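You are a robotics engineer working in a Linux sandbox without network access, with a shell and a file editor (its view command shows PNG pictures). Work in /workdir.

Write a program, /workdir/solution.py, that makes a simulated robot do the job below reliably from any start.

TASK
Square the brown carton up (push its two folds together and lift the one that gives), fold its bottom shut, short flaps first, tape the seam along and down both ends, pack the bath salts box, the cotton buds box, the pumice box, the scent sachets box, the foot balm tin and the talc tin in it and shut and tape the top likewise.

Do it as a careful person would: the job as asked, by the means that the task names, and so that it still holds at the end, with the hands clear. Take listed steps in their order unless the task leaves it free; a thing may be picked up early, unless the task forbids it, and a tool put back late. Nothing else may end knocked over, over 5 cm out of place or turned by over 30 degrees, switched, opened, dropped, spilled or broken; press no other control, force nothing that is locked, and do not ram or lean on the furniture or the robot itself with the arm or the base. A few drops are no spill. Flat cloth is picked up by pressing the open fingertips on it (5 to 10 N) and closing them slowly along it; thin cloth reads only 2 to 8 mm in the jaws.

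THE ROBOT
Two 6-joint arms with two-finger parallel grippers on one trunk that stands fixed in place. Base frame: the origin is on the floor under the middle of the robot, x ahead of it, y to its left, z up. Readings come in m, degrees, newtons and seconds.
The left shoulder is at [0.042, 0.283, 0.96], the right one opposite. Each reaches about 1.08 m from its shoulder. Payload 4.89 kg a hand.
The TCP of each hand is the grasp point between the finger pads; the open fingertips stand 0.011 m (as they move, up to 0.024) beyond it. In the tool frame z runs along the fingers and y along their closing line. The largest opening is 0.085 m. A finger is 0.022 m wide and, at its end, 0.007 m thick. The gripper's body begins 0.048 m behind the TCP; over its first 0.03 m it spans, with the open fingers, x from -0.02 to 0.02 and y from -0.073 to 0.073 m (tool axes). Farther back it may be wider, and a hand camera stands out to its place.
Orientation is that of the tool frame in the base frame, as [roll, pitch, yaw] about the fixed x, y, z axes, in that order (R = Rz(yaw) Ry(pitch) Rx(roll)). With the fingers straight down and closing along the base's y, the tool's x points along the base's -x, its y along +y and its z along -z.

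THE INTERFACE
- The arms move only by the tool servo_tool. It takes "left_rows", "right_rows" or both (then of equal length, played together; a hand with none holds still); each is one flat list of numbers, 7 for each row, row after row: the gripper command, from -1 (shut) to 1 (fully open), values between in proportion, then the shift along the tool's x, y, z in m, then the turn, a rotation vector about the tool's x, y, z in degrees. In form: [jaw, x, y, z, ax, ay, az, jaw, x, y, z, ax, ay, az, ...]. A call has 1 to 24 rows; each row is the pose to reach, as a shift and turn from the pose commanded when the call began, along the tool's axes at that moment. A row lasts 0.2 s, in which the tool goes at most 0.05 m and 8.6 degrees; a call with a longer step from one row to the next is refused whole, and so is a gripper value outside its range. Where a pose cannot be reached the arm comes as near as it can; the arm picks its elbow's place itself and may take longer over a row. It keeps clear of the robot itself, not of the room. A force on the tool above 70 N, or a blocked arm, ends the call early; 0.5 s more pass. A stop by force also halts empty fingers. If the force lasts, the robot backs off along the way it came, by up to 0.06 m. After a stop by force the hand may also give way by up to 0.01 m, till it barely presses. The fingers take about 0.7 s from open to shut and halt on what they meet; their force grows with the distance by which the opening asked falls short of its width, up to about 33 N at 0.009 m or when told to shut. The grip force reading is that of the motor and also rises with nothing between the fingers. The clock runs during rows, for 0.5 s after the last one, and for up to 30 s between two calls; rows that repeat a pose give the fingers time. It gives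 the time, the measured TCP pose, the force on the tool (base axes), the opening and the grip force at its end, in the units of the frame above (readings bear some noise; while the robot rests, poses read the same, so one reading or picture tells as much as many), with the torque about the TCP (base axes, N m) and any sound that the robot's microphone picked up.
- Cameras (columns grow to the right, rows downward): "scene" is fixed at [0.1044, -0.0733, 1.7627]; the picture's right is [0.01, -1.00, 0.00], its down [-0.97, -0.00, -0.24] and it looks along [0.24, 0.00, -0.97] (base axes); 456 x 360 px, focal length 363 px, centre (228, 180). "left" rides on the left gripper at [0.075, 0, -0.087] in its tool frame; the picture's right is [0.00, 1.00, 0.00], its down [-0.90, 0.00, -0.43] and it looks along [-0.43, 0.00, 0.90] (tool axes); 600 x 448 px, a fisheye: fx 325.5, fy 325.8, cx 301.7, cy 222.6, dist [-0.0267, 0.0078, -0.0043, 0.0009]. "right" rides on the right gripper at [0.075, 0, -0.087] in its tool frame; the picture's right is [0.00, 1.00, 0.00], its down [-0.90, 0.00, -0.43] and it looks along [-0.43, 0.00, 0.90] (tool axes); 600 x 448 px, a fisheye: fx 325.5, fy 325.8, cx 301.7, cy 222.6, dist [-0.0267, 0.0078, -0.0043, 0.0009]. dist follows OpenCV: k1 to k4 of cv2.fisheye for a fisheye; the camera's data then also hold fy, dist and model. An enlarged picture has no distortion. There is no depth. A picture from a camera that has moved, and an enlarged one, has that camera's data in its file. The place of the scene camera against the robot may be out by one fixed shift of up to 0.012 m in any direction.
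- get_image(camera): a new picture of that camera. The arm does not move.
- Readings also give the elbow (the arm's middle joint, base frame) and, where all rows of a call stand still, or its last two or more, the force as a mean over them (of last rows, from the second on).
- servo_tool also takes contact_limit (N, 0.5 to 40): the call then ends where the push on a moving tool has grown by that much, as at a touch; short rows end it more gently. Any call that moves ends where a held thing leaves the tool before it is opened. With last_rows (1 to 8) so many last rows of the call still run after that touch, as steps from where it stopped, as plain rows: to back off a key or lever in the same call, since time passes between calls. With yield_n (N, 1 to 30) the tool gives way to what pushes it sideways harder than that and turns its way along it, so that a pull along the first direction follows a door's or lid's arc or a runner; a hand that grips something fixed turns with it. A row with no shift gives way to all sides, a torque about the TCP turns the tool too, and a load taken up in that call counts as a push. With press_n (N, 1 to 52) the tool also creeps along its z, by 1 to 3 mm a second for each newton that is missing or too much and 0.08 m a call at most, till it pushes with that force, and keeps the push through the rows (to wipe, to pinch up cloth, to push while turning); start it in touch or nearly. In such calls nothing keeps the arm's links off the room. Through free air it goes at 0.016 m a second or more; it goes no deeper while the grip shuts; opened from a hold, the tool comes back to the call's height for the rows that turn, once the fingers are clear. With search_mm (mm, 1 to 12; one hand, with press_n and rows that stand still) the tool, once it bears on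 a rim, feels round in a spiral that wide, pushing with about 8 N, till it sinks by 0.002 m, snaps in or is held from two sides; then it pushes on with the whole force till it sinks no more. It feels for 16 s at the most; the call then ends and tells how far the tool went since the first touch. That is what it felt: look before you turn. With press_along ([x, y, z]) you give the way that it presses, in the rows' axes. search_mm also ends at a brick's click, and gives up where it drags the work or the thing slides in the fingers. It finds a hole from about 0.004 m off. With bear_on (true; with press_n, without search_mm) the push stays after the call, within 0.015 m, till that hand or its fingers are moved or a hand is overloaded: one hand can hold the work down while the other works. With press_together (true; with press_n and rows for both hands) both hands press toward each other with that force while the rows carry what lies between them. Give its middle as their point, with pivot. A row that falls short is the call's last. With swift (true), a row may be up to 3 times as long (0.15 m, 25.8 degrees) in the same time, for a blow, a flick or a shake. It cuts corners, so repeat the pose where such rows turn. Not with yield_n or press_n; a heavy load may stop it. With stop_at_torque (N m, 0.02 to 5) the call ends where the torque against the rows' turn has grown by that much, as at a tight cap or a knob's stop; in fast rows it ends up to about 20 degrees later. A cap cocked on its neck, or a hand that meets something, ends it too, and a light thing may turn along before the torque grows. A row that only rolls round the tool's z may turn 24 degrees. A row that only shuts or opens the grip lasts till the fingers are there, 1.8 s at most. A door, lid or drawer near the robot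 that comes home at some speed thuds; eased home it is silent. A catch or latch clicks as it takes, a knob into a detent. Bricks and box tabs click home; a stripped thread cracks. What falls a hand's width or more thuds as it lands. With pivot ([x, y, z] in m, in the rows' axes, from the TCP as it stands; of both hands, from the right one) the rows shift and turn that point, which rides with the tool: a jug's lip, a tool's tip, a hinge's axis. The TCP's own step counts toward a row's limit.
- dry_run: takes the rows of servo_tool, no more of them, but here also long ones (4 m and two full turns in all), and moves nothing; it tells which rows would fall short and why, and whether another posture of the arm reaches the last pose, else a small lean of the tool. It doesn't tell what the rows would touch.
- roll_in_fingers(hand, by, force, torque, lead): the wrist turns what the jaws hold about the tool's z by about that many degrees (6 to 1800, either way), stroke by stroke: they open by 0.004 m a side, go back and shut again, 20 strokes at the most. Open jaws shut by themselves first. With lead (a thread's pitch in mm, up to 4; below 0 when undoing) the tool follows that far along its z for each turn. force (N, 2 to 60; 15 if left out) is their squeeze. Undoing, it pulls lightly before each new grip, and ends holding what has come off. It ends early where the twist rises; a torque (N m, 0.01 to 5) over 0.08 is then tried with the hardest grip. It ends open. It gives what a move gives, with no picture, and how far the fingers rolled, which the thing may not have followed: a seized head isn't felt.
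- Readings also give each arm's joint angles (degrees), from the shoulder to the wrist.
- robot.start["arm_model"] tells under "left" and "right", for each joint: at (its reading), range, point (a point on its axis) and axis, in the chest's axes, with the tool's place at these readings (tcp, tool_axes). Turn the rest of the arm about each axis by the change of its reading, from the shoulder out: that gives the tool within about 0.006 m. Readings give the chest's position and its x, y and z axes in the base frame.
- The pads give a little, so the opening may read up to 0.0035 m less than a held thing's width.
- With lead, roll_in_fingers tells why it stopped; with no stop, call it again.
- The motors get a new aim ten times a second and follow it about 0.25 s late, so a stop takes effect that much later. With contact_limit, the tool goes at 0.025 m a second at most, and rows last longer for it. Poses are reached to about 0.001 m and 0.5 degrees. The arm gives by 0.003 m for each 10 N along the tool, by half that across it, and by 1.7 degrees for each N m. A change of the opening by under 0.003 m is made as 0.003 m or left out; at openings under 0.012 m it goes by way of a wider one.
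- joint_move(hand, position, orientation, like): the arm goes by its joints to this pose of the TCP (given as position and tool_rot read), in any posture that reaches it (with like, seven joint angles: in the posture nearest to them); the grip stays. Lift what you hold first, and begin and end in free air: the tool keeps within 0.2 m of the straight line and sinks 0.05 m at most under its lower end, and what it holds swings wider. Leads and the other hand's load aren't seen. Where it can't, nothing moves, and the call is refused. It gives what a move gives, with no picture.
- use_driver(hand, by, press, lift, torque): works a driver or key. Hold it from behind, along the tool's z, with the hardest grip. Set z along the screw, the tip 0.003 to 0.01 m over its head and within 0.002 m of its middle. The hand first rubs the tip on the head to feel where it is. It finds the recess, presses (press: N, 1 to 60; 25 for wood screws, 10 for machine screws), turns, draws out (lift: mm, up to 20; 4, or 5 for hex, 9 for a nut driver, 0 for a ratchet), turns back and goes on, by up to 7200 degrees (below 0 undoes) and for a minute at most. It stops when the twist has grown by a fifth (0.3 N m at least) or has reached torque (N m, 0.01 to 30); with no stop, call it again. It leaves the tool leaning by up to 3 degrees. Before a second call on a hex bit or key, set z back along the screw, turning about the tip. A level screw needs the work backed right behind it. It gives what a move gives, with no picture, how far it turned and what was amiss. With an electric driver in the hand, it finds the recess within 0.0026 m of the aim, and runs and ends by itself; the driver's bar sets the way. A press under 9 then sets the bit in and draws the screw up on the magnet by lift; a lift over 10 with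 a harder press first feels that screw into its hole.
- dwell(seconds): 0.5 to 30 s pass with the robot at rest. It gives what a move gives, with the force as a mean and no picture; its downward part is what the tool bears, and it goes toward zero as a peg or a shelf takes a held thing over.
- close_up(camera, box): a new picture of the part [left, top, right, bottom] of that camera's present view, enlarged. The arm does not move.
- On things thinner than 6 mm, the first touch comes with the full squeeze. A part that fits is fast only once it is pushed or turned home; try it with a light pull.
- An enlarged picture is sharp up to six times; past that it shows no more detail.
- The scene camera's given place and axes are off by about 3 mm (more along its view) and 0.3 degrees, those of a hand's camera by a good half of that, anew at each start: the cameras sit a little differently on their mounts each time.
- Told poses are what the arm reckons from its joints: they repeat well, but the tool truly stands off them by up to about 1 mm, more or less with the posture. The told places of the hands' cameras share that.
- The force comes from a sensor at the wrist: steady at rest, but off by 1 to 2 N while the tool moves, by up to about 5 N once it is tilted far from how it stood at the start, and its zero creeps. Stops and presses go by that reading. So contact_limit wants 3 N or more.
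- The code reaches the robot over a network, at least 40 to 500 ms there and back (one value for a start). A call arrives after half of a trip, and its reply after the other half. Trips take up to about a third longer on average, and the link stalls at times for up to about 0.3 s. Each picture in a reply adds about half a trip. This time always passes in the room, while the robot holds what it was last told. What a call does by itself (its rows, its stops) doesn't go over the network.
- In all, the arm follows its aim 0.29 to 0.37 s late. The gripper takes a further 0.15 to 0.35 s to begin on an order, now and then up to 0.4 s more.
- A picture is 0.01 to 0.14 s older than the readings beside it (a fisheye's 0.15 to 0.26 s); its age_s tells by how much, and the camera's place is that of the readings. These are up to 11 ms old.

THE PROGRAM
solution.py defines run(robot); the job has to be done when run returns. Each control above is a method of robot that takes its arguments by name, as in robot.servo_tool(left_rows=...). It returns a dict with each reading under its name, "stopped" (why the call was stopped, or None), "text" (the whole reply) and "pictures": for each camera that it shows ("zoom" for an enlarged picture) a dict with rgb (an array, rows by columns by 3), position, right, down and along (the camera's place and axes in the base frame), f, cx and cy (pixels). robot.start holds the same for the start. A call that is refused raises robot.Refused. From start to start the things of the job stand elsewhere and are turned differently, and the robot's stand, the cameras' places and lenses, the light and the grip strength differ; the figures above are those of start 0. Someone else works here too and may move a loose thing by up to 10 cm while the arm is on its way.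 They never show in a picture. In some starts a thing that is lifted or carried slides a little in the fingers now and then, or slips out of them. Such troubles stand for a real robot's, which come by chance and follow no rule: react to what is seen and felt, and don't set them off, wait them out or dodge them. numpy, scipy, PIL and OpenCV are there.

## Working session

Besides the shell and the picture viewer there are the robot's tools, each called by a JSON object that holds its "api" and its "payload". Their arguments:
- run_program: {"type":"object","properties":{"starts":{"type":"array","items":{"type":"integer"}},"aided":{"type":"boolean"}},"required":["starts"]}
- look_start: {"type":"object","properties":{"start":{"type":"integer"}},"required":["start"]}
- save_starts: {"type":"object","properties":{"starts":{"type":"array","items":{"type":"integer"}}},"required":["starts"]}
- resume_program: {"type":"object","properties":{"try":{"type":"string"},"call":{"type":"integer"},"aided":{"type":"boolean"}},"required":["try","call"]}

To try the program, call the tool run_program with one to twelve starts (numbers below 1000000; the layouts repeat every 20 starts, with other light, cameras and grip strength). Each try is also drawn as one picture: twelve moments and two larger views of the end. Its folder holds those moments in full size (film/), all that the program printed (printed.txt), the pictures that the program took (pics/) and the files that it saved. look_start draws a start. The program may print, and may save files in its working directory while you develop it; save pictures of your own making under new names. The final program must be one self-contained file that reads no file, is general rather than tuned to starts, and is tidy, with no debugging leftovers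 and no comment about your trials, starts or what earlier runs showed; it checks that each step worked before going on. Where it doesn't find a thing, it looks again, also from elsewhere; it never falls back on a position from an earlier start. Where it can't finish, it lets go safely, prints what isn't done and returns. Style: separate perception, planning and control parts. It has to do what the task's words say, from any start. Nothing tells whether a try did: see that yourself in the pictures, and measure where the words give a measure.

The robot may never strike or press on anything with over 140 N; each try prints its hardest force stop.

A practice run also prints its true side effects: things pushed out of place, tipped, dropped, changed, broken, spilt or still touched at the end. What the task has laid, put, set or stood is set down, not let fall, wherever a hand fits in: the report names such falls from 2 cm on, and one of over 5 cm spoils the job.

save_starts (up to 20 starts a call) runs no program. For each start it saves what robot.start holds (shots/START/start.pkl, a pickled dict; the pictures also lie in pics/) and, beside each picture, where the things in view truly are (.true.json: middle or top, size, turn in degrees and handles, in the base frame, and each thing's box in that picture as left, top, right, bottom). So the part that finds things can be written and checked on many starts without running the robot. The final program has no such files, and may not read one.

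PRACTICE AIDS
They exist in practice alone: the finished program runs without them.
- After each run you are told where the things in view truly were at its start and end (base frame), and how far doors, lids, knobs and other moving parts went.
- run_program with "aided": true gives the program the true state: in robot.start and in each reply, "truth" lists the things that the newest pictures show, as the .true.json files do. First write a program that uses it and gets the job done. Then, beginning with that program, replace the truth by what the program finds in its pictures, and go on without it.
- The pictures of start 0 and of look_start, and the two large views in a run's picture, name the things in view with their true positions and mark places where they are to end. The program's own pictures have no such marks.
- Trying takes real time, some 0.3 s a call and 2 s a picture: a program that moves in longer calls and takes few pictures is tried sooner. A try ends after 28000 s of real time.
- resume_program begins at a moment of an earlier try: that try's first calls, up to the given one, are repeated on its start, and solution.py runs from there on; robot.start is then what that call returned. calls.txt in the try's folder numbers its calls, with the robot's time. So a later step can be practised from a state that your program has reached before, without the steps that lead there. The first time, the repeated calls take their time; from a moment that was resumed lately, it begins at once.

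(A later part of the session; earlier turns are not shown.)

View /workdir/tmp/m2.png

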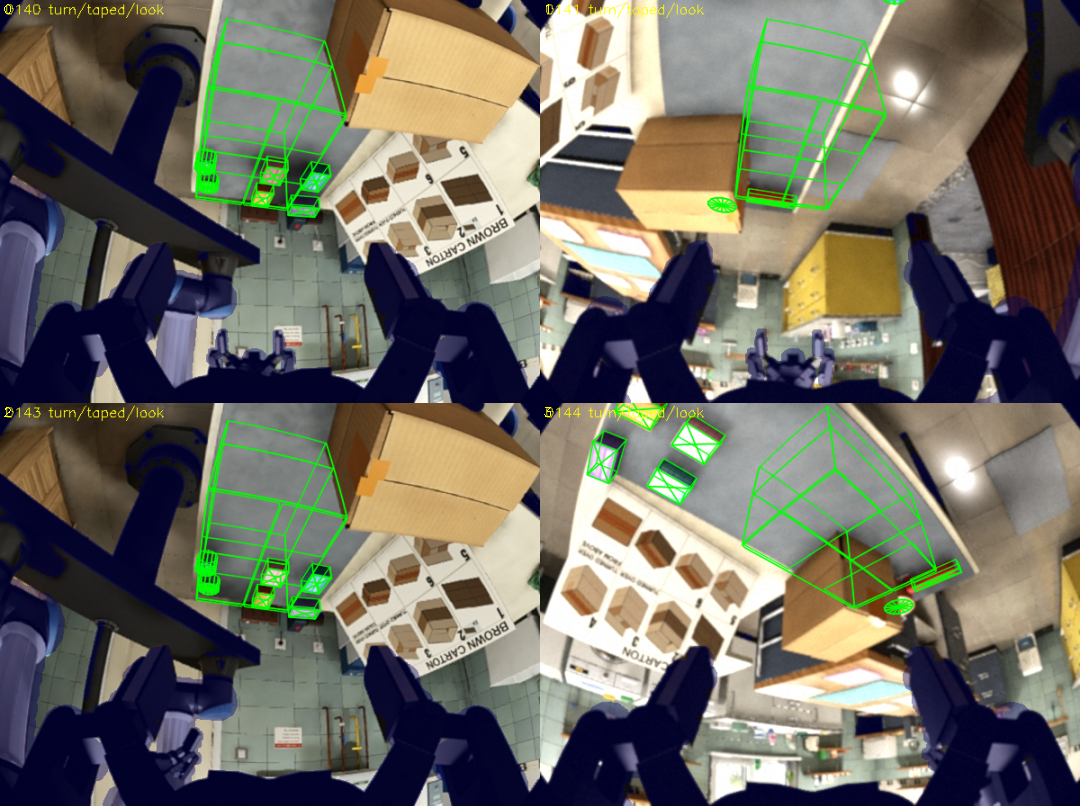

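```bash
cd /workdir && wc -l src/*.py && cat src/s1_geom.py src/s2_things.py src/s3_see.py
```

```text
   93 src/s1_geom.py
  116 src/s2_things.py
  263 src/s3_see.py
  155 src/s4_arm.py
  307 src/s5_moves.py
  254 src/s6_plan.py
  130 src/s7_rig.py
  511 src/s8_job.py
 1829 total
"""Square up a flat carton, shut and tape its bottom, pack six goods, shut and tape its top.

Parts: geometry, the things, perception, planning (arm model, hand poses, choices) and control.
Lengths are in metres, angles in degrees, forces in newtons. A pose is a 4 x 4 matrix.
"""
import re
from collections import namedtuple
from functools import lru_cache
from itertools import groupby, product

import cv2
import numpy as np
from scipy.spatial.transform import Rotation

# ======================================================================================
# Geometry
# ======================================================================================

X, Y, Z = np.eye(3)
HANDS = ("left", "right")


def unit(v):
    return v / np.linalg.norm(v, axis=-1, keepdims=True)


def sin(degrees):
    return np.sin(np.radians(degrees))


def cos(degrees):
    return np.cos(np.radians(degrees))


def pose(position=(0, 0, 0), axes=np.eye(3)):
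    result = np.zeros(np.shape(axes)[:-2] + (4, 4))
    result[..., :3, :3], result[..., :3, 3], result[..., 3, 3] = axes, position, 1
    return result


def turned(axis, degrees):
    return pose(axes=Rotation.from_rotvec(np.radians(degrees) * axis).as_matrix())


def placed(x, y, z, yaw):
    return pose((x, y, z)) @ turned(Z, yaw)


def yaw_of(frame):
    return np.degrees(np.arctan2(frame[1, 0], frame[0, 0]))


def apply(frame, points):
    return np.asarray(points) @ np.swapaxes(frame[..., :3, :3], -1, -2) + frame[..., None, :3, 3]


def difference(start, end):
    """Shift and rotation vector that lead from one pose to another, in the axes of the first."""
    step = np.linalg.inv(start) @ end
    return step[..., :3, 3], Rotation.from_matrix(step[..., :3, :3]).as_rotvec(degrees=True)


def blend(start, end, share):
    shift, spin = difference(start, end)
    return start @ pose(shift * share, Rotation.from_rotvec(spin * share, degrees=True).as_matrix())


def apart(first, second):
    """Distance and angle between two poses."""
    return tuple(np.linalg.norm(part, axis=-1) for part in difference(first, second))


def outline(faces, count=10):
    """Points along the edges of some four-sided faces."""
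    shares = np.linspace(0.02, 0.98, count)[:, None]
    return faces[:, :, None] * (1 - shares) + np.roll(faces, -1, 1)[:, :, None] * shares


def surface(faces):
    """Points all over some faces, as balls of no size."""
    edges = outline(faces, 7)
    points = np.linspace(edges[:, 0], edges[:, 2, ::-1], 5).reshape(-1, 3)
    return np.insert(points, 3, 0, -1)


def stages(*marks):
    """Rows that run evenly through marks, each given as (number of rows to get there, values...)."""
    rows = [np.array(marks[0][1:], float)]
    for count, *values in marks[1:]:
        rows += list(np.linspace(rows[-1], values, count + 1)[1:])
    return rows


# ======================================================================================
# The things
# ======================================================================================

Box = namedtuple("Box", "frame half")
Colour = namedtuple("Colour", "hue depth glossy")    # depth: the saturation that counts in full
BROWN, RED, DARK = Colour(36, 0.19, False), Colour(3, 0.25, False), Colour(None, 0, False)

# The packing board. Its frame has x away from the robot.
BOARD_Z = 0.748
BOARD_HALF = np.array([0.17, 0.43])

# The carton, measured between its creases. Flat, its frame has the fold that gives at +x.
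HALF_LENGTH, HALF_WIDTH, HALF_HEIGHT = 0.11, 0.075, 0.051
FLAP, CARD = 0.076, 0.003
SHORT_DROP = 0.004      # the short flaps hinge this much nearer to the middle than the long ones
SPRING_BACK = 0.57      # a crease keeps this share of its greatest bend
FLAT_HALF = np.array([HALF_LENGTH + HALF_WIDTH, HALF_HEIGHT + FLAP])

# The tape gun lies on its side. Its frame has x from the handle to the head and z up.
GUN_HALF = np.array([0.154, 0.063, 0.029])
GUN_GRIP = np.array([-0.042, -0.0165, 0.0])
GUN_ROLL = np.array([0.036, 0.011, 0.0])
GUN_RIM = np.array([0.036, 0.0645, -0.025])     # the roll's lower edge, on the side away from the roller
GUN_ROLLER, ROLLER_RADIUS = np.array([0.1412, -0.0497, 0.0]), 0.012
HANDLE_WIDTH = 0.022

# The goods, in the order of packing. Their frames lie in the middle of their bases, with x along
# their lengths. A hand fits into the carton only along its centre line, so they go there in three
# stacks; place tells how far from the carton's middle. The lowest boxes touch the end walls.
Good = namedtuple("Good", "size round colour place")
GOODS = {
    "bath salts box": Good(np.array([0.078, 0.050, 0.036]), False, Colour(277, 0.11, True), -0.071),
    "cotton buds box": Good(np.array([0.072, 0.046, 0.032]), False, Colour(176, 0.14, True), 0.074),
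    "pumice box": Good(np.array([0.070, 0.044, 0.028]), False, Colour(33, 0.22, True), -0.072),
    "scent sachets box": Good(np.array([0.064, 0.048, 0.030]), False, Colour(352, 0.09, True), 0.075),
    "foot balm tin": Good(np.array([0.050, 0.050, 0.030]), True, Colour(118, 0.15, True), 0.0025),
    "talc tin": Good(np.array([0.044, 0.044, 0.038]), True, Colour(213, 0.15, True), 0.0025),
}


class Carton(namedtuple("Carton", "x y yaw skew roll top bottom")):
    """The opened carton: its place, how far it is out of square, and how it is rolled about the seam.

    roll is 0 when upright; top and bottom tell how far the short and the long flaps are folded in.
    """

    def height(self):
        """Height of its middle over the board."""
        if self.roll % 180:
            return CARD + HALF_WIDTH * cos(self.skew)
        under = self.top if self.roll % 360 else self.bottom
        return HALF_HEIGHT + max(CARD, FLAP * cos(under[1]) - 0.001)

    def frame(self):
        """An upright frame at its middle, with x along the seam toward the right hand's end."""
        return placed(self.x, self.y, BOARD_Z + self.height(), self.yaw)

    def mouth(self):
        """The same frame, raised to the creases of the upper long flaps."""
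        return self.frame() @ pose(HALF_HEIGHT * Z)

    def upper(self):
        return self.bottom if self.roll % 360 else self.top

    def folded(self, short, long):
        return self._replace(**{"bottom" if self.roll % 360 else "top": (short, long)})

    def faces(self):
        across = turned(Z, self.skew)[:3, 1]
        ends, sides = (HALF_LENGTH + 0.002) * X, (HALF_WIDTH + 0.002) * across
        faces = []
        for kind, middle, half, out in ((0, ends, sides, np.cross(across, Z)), (1, sides, ends, Y)):
            height = HALF_HEIGHT + 0.002 - (0 if kind else SHORT_DROP)
            for side in (1, -1):
                bottom, top = ([side * middle + up * height, side * middle + up * (height + FLAP * cos(flaps[kind]))
                                - side * out * FLAP * sin(flaps[kind])] for up, flaps in ((-Z, self.bottom), (Z, self.top)))
                faces += [(a - half, a + half, b + half, b - half) for a, b in (bottom, top, (bottom[0], top[0]))]
        return apply(self.frame() @ turned(X, self.roll), faces)

    def box(self):
        return bounds(self.frame(), self.faces())


def bounds(frame, faces):
    """The least box along the axes of a frame that holds some faces."""
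    points = apply(np.linalg.inv(frame), faces.reshape(-1, 3))
    return Box(frame @ pose((points.max(0) + points.min(0)) / 2), np.ptp(points, axis=0) / 2)


def prism(middle, half, height, sides=4):
    """The faces of an upright block, or with more sides of a drum, that stands on middle."""
    angles = (np.arange(sides) + 0.5) * 360 / sides
    ring = np.column_stack([cos(angles) * half[0], sin(angles) * half[1], 0 * angles]) / cos(180 / sides)
    following, up = np.roll(ring, 1, 0), height * Z
    return middle + np.concatenate([np.stack([ring, following, following + up, ring + up], 1),
                                    np.stack([ring, following, 0 * ring, 0 * ring], 1) + up])


# The rigid things: the faces by which each is seen, their colour, and the faces round all of it.
Rigid = namedtuple("Rigid", "faces colour hull")
FLAT, GUN = "flat carton", "tape gun"
BOARD_FACES = prism(0 * Z, BOARD_HALF, 0.0)
FLAT_FACES = prism(0 * Z, FLAT_HALF, 3 * CARD)
GUN_RED_FACES = np.concatenate([prism(np.array([-0.0895, GUN_GRIP[1], -0.013]), (0.063, 0.0105), 0.026),
                                prism(GUN_ROLL + 0.026 * Z, (0.037, 0.037), 0.0, 14)])
RIGID = {FLAT: Rigid(FLAT_FACES, BROWN, FLAT_FACES),
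         GUN: Rigid(GUN_RED_FACES, RED, prism(-GUN_HALF[2] * Z, GUN_HALF, 2 * GUN_HALF[2])),
         **{name: Rigid(faces, good.colour, faces) for name, good in GOODS.items()
            for faces in [prism(0 * Z, good.size / 2, good.size[2], 14 if good.round else 4)]}}


def rigid_box(name, frame):
    return bounds(frame, apply(frame, RIGID[name].hull))


# ======================================================================================
# Perception
# ======================================================================================

CHROMA = np.array([[1, 0], [-0.5, 0.866], [-0.5, -0.866]], np.float32)
COARSE, FINE = (0.04, 0.025, 0.012), (0.012, 0.006, 0.004, 0.004)    # how far edges are sought, round by round
Found = namedtuple("Found", "thing support merit")    # support: the share of its outline that the pictures bear out


class View:
    """A picture with its camera. What the arms hide in it reads as NaN."""

    def __init__(self, picture, balls, board=None):
        self.origin = np.array(picture["position"], float)
        self.axes = Rotation.from_matrix(np.column_stack([picture[axis] for axis in ("right", "down", "along")])).as_matrix()
        self.focal = np.array([picture["f"], picture.get("fy", picture["f"])])
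        self.centre = np.array([picture["cx"], picture["cy"]]) - 0.5
        self.warp = picture["dist"] if picture.get("model") == "fisheye" else None
        self.rgb = cv2.GaussianBlur(np.float32(picture["rgb"]), (0, 0), 0.7)
        self.tint, self.grey, self.cache = np.zeros(2, np.float32), 130.0, {}
        hidden = np.uint8(self.rgb.max(-1) < 12) | self.cover(self.rims(balls))
        self.rgb[cv2.dilate(hidden, np.ones((5, 5), np.uint8)) > 0] = np.nan
        if board is not None:
            self.balance(board)

    def project(self, points):
        local = (points - self.origin) @ self.axes
        if self.warp is None:
            return self.centre + self.focal * local[..., :2] / np.maximum(local[..., 2:], 0.01)
        aside = np.linalg.norm(local[..., :2], axis=-1, keepdims=True) + 1e-9
        angle = np.minimum(np.arctan2(aside, local[..., 2:]), 1.9)
        angle = angle * (1 + sum(k * angle ** (2 * power + 2) for power, k in enumerate(self.warp)))
        return self.centre + self.focal * angle * local[..., :2] / aside

    def rims(self, balls):
        """The outlines of those balls that lie before the camera, as rings of directions."""
        away = balls[:, :3] - self.origin
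        distance = np.linalg.norm(away, axis=-1)
        before = (distance > balls[:, 3] + 0.01) & (away @ self.axes[:, 2] > 0.1 * distance)
        ahead, spread = unit(away[before])[:, None], (balls[:, 3] / distance)[before, None, None]
        first, angles = unit(np.cross(ahead, (0.3, 0.9, 0.1))), np.arange(0, 360, 30)[:, None]
        ring = first * cos(angles) + np.cross(ahead, first) * sin(angles)
        return self.origin + ahead * np.sqrt(1 - spread ** 2) + ring * spread

    def cover(self, polygons):
        mask = np.zeros(self.rgb.shape[:2], np.uint8)
        for polygon in np.int32(np.clip(self.project(polygons), -3000, 3000) * 16):
            cv2.fillPoly(mask, [polygon], 1, shift=4)
        return mask

    def hide(self, faces):
        """Leave out the part of the picture that shows some known thing."""
        self.rgb[cv2.dilate(self.cover(outline(faces).reshape(len(faces), -1, 3)), np.ones((7, 7), np.uint8)) > 0] = np.nan
        self.cache.clear()

    def balance(self, board):
        """Take the grey board as the measure of the light's colour and strength."""
        colours = self.colours(apply(board, grid(BOARD_HALF - 0.01, 0.015))).reshape(-1, 3)
        colours = colours[np.linalg.norm(np.nan_to_num(chroma(colours), nan=1), axis=-1) < 0.08]
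        if len(colours) > 30:
            self.tint, self.grey = np.median(chroma(colours), 0), np.median(colours)
            self.cache.clear()

    def colours(self, points):
        return sample(self.rgb, self.project(points))

    def likeness(self, colour):
        """An image of how much each pixel is of a colour, from 0 to 1; gloss may turn it white."""
        if colour not in self.cache:
            if colour.hue is None:
                value = 1.6 - self.rgb.mean(-1) / 140
            else:
                along, off = np.moveaxis((chroma(self.rgb) - self.tint) @ np.float32(turned(Z, colour.hue)[:2, :2]), -1, 0)
                value = (along - np.abs(off) * (1.5 if colour.glossy else 1.0)) / colour.depth
            if colour.glossy:
                value = np.maximum(value, 0) + np.clip((self.rgb.min(-1) - self.grey - 25) / max(215 - self.grey, 40), 0, 1)
            self.cache[colour] = np.float32(np.clip(value, 0, 1))
        return self.cache[colour]

    def edges(self, points, colour, reach):
        """Seek the thing's edge across the outline of a model, given as points round each face.

        Gives which points were used, their normals in metres for each pixel, and the gaps (NaN: no edge).
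        """
        pixels = self.project(points)
        normals = unit(np.gradient(pixels, axis=2)[..., ::-1] * (1, -1) + 1e-9).reshape(-1, 2)
        pixels, mask = pixels.reshape(-1, 2), np.float32(self.cover(points.reshape(len(points), -1, 3)))
        sides = sample(mask, pixels - 2.5 * normals) - sample(mask, pixels + 2.5 * normals)
        image = self.likeness(colour)
        used = np.flatnonzero((np.abs(np.nan_to_num(sides)) > 0.9) & np.isfinite(sample(image, pixels)))
        if not len(used):
            return used, np.zeros((0, 2)), np.zeros(0)
        normals = normals[used] * np.sign(sides[used])[:, None]
        scale = np.linalg.norm(points.reshape(-1, 3)[used] - self.origin, axis=-1)[:, None] / self.focal[0]
        shares = np.linspace(-1, 1, 41)
        places = pixels[used, None] + (shares * reach / scale)[..., None] * normals[:, None]
        width = (np.maximum(1.5, reach / scale / 20) * normals)[:, None]
        drops = np.max([np.nan_to_num(sample(each, places - width) - sample(each, places + width))
                        for each in (image, self.likeness(colour._replace(glossy=False)))], 0)
        best = np.argmax(drops * (1 - 0.4 * np.abs(shares)), -1)
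        strong = drops[np.arange(len(used)), best] > 0.2
        return used, normals * scale, np.where(strong, shares[best] * reach, np.nan)


def chroma(rgb):
    return rgb @ CHROMA / (rgb.sum(-1, keepdims=True) + 12)


def sample(image, pixels):
    places = np.float32(pixels).reshape(-1, pixels.shape[-2], 2)
    values = cv2.remap(image, places, None, cv2.INTER_LINEAR, borderValue=(np.nan,) * 3)
    return values.reshape(pixels.shape[:-1] + image.shape[2:])


def grid(half, step):
    """Points on a level rectangle round the origin."""
    xs, ys = np.meshgrid(np.arange(-half[0], half[0] + 1e-6, step), np.arange(-half[1], half[1] + 1e-6, step), indexing="ij")
    return np.stack([xs, ys, 0 * xs], -1)


def mean_seen(values, axis=0):
    """The mean of what is not hidden, or NaN."""
    count = np.isfinite(values).sum(axis)
    return np.nansum(values, axis) / np.where(count, count, np.nan)


def fit(views, faces_at, values, colour, reaches):
    """Move a model onto the edges in some pictures. Its values are x, y and any number of angles."""
    values = np.array(values, float)
    steps = np.diag([0.001, 0.001] + [0.5] * (len(values) - 2))
    for reach in reaches:
        points = outline(faces_at(values))
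        nudged = np.array([outline(faces_at(values + step)).reshape(-1, 3) for step in steps])
        lengths = np.linalg.norm(np.gradient(points, axis=2), axis=-1).ravel()
        parts = []
        for view in views:
            used, normals, gaps = view.edges(points, colour, reach)
            motion = view.project(nudged[:, used]) - view.project(points.reshape(-1, 3)[used])
            parts.append(np.column_stack([lengths[used], gaps, (motion * normals).sum(-1).T]))
        parts = np.concatenate(parts)
        in_view, parts = parts[:, 0].sum(), parts[np.isfinite(parts[:, 1])]
        weights, gaps, slopes = parts[:, 0], parts[:, 1], parts[:, 2:]
        change, left = np.zeros(len(values)), 0 * gaps
        for _ in range(4):
            weighted = slopes * (weights / (1 + (4 * left / reach) ** 2))[:, None]
            change = np.linalg.solve(weighted.T @ slopes + 2e-9 * np.eye(len(values)), weighted.T @ gaps)
            left = gaps - slopes @ change
        values += change @ steps
    met = weights[np.abs(left) < 0.001 + 0.3 * reach].sum()
    return Found(values, met / (in_view + 0.03), met - (in_view - met) / 2)


def best_fit(views, faces_at, starts, colour):
    """Fit roughly from each of the starts, then finely from the best of them."""
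    if len(starts) > 1:
        rough = sorted((fit(views, faces_at, start, colour, COARSE) for start in starts), key=lambda found: -found.merit)
        starts = [found.thing for found in rough[:4]]
    return max((fit(views, faces_at, start, colour, FINE) for start in starts), key=lambda found: found.merit)


def find_rigid(views, faces, colour, frames):
    """Find a rigid thing on the board, beginning at some likely frames."""
    level = frames[0][2, 3]

    def frame_at(values):
        return placed(values[0], values[1], level, values[2])

    found = best_fit(views, lambda values: apply(frame_at(values), faces), [(*f[:2, 3], yaw_of(f)) for f in frames], colour)
    return found._replace(thing=frame_at(found.thing))


def densest(views, colour, area, half, size):
    """The place in a level area where the pictures show most of a colour over a patch of some size."""
    step = size / 12
    points = apply(area, grid(half, step))
    plain = colour._replace(glossy=False)
    share = np.nan_to_num(mean_seen([sample(view.likeness(plain), view.project(points)) for view in views]))
    share = cv2.blur(np.float32(share) ** 2, (12, 12), borderType=cv2.BORDER_CONSTANT)
    return points[np.unravel_index(np.argmax(share), share.shape)]


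def around(frame, alongs=(0,), acrosses=(0,), yaws=(0,)):
    return [frame @ placed(x, y, 0, yaw) for x, y, yaw in product(alongs, acrosses, yaws)]


def search_flat(views, area, half):
    """The flat carton in a level area, not yet knowing which fold gives."""
    place = densest(views, BROWN, area, half, 0.22)
    return find_rigid(views, FLAT_FACES, BROWN, around(pose(place), (-0.04, 0.04), (-0.04, 0.04), range(0, 180, 30)))


def giving_fold_ahead(views, flat):
    """Turn the flat carton's frame so that the slots between the upper flaps lie at its +x."""
    def darkness(x):
        points = [[(x + shift, side * y, 3 * CARD) for y in np.linspace(0.062, 0.118, 12)]
                  for shift in np.linspace(-0.012, 0.012, 25) for side in (1, -1)]
        lines = np.array([np.nan_to_num(view.colours(apply(flat, points)).mean(-1), nan=np.inf) for view in views])
        lines = np.median(lines, -1).reshape(len(views), -1, 2)
        usual = np.median(lines, 1)
        return np.sum(1 - lines.min(1)[np.isfinite(usual)] / usual[np.isfinite(usual)])

    slot = HALF_LENGTH - HALF_WIDTH
    return flat if darkness(slot) >= darkness(-slot) else flat @ turned(Z, 180)


def find_board(views, flat):
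    """The dark board under the flat carton."""
    guess = flat @ turned(Z, 90 if flat[0, 1] > 0 else -90)
    return find_rigid(views, BOARD_FACES, DARK, around(guess, (-0.05, 0, 0.05), np.arange(-0.18, 0.19, 0.06), (-12, 0, 12)))


def search_gun(views, board):
    level = board @ pose(GUN_HALF[2] * Z)
    hub = densest(views, RED, level @ pose(0.026 * Z), BOARD_HALF + 0.05, 0.055)
    frames = [placed(hub[0], hub[1], level[2, 3], yaw) @ pose(-GUN_ROLL) for yaw in range(0, 360, 20)]
    return find_rigid(views, GUN_RED_FACES, RED, frames)


def handle_width(view, gun):
    """How wide the handle of a held gun looks; that changes as it turns or slides toward the camera."""
    places = grid((0.015, 0.022), 0.0001)[::20] + GUN_GRIP + (-0.05, 0, 0.013)
    red = sample(view.likeness(RED._replace(depth=0.6)), view.project(apply(gun, places))) > 0.5
    return 0.0001 * np.median([np.ptp(np.flatnonzero(line)) if line.any() else 0 for line in red])


def search_good(views, board, name):
    good = GOODS[name]
    place = densest(views, good.colour, board @ pose(good.size[2] * Z), BOARD_HALF + 0.02, good.size[1])
    frames = around(pose((place[0], place[1], BOARD_Z)), yaws=(0, 0) if good.round else range(0, 180, 30))
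    return find_rigid(views, RIGID[name].faces, good.colour, frames)


def search(views, board, name):
    if name == FLAT:
        return search_flat(views, board, BOARD_HALF)
    return search_gun(views, board) if name == GUN else search_good(views, board, name)


def tape_seen(views, carton):
    """The shares of the seam and of the upper parts of both end walls whose colour shows tape."""
    def shows(view, point, normal):
        line = apply(carton.mouth(), point + np.outer((-0.01, -0.006, 0.006, 0.01, -0.05, -0.045, 0.045, 0.05), Y))
        middle, sides = np.median(chroma(view.colours(line)).reshape(2, 4, 2), 1)
        return unit(view.origin - line[0]) @ carton.mouth()[:3, :3] @ normal > 0.25 and np.linalg.norm(middle - sides) > 0.03

    parts = [(np.linspace((-0.1, 0, CARD), (0.1, 0, CARD), 11), Z)]
    parts += [(end * (HALF_LENGTH + CARD) - np.outer(np.linspace(0.01, 0.04, 6), Z), end) for end in (X, -X)]
    return [np.mean([any(shows(view, point, normal) for view in views) for point in points]) for points, normal in parts]


def find_carton(views, carton, wide=False):
    """The opened carton near where it is thought to be; its skew is sought while no flap holds it."""
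    count = 3 if any(carton.top + carton.bottom) else 4

    def carton_at(values):
        return Carton(*values, *carton[count:])

    shifts = product((-0.1, -0.05, 0, 0.05, 0.1), (-0.1, -0.05, 0, 0.05, 0.1), (-15, 15)) if wide else [(0, 0, 0)] * 2
    starts = [np.add(carton[:count], (*shift, 0)[:count]) for shift in shifts]
    found = best_fit(views, lambda values: carton_at(values).faces(), starts, BROWN)
    return found._replace(thing=carton_at(found.thing))
```

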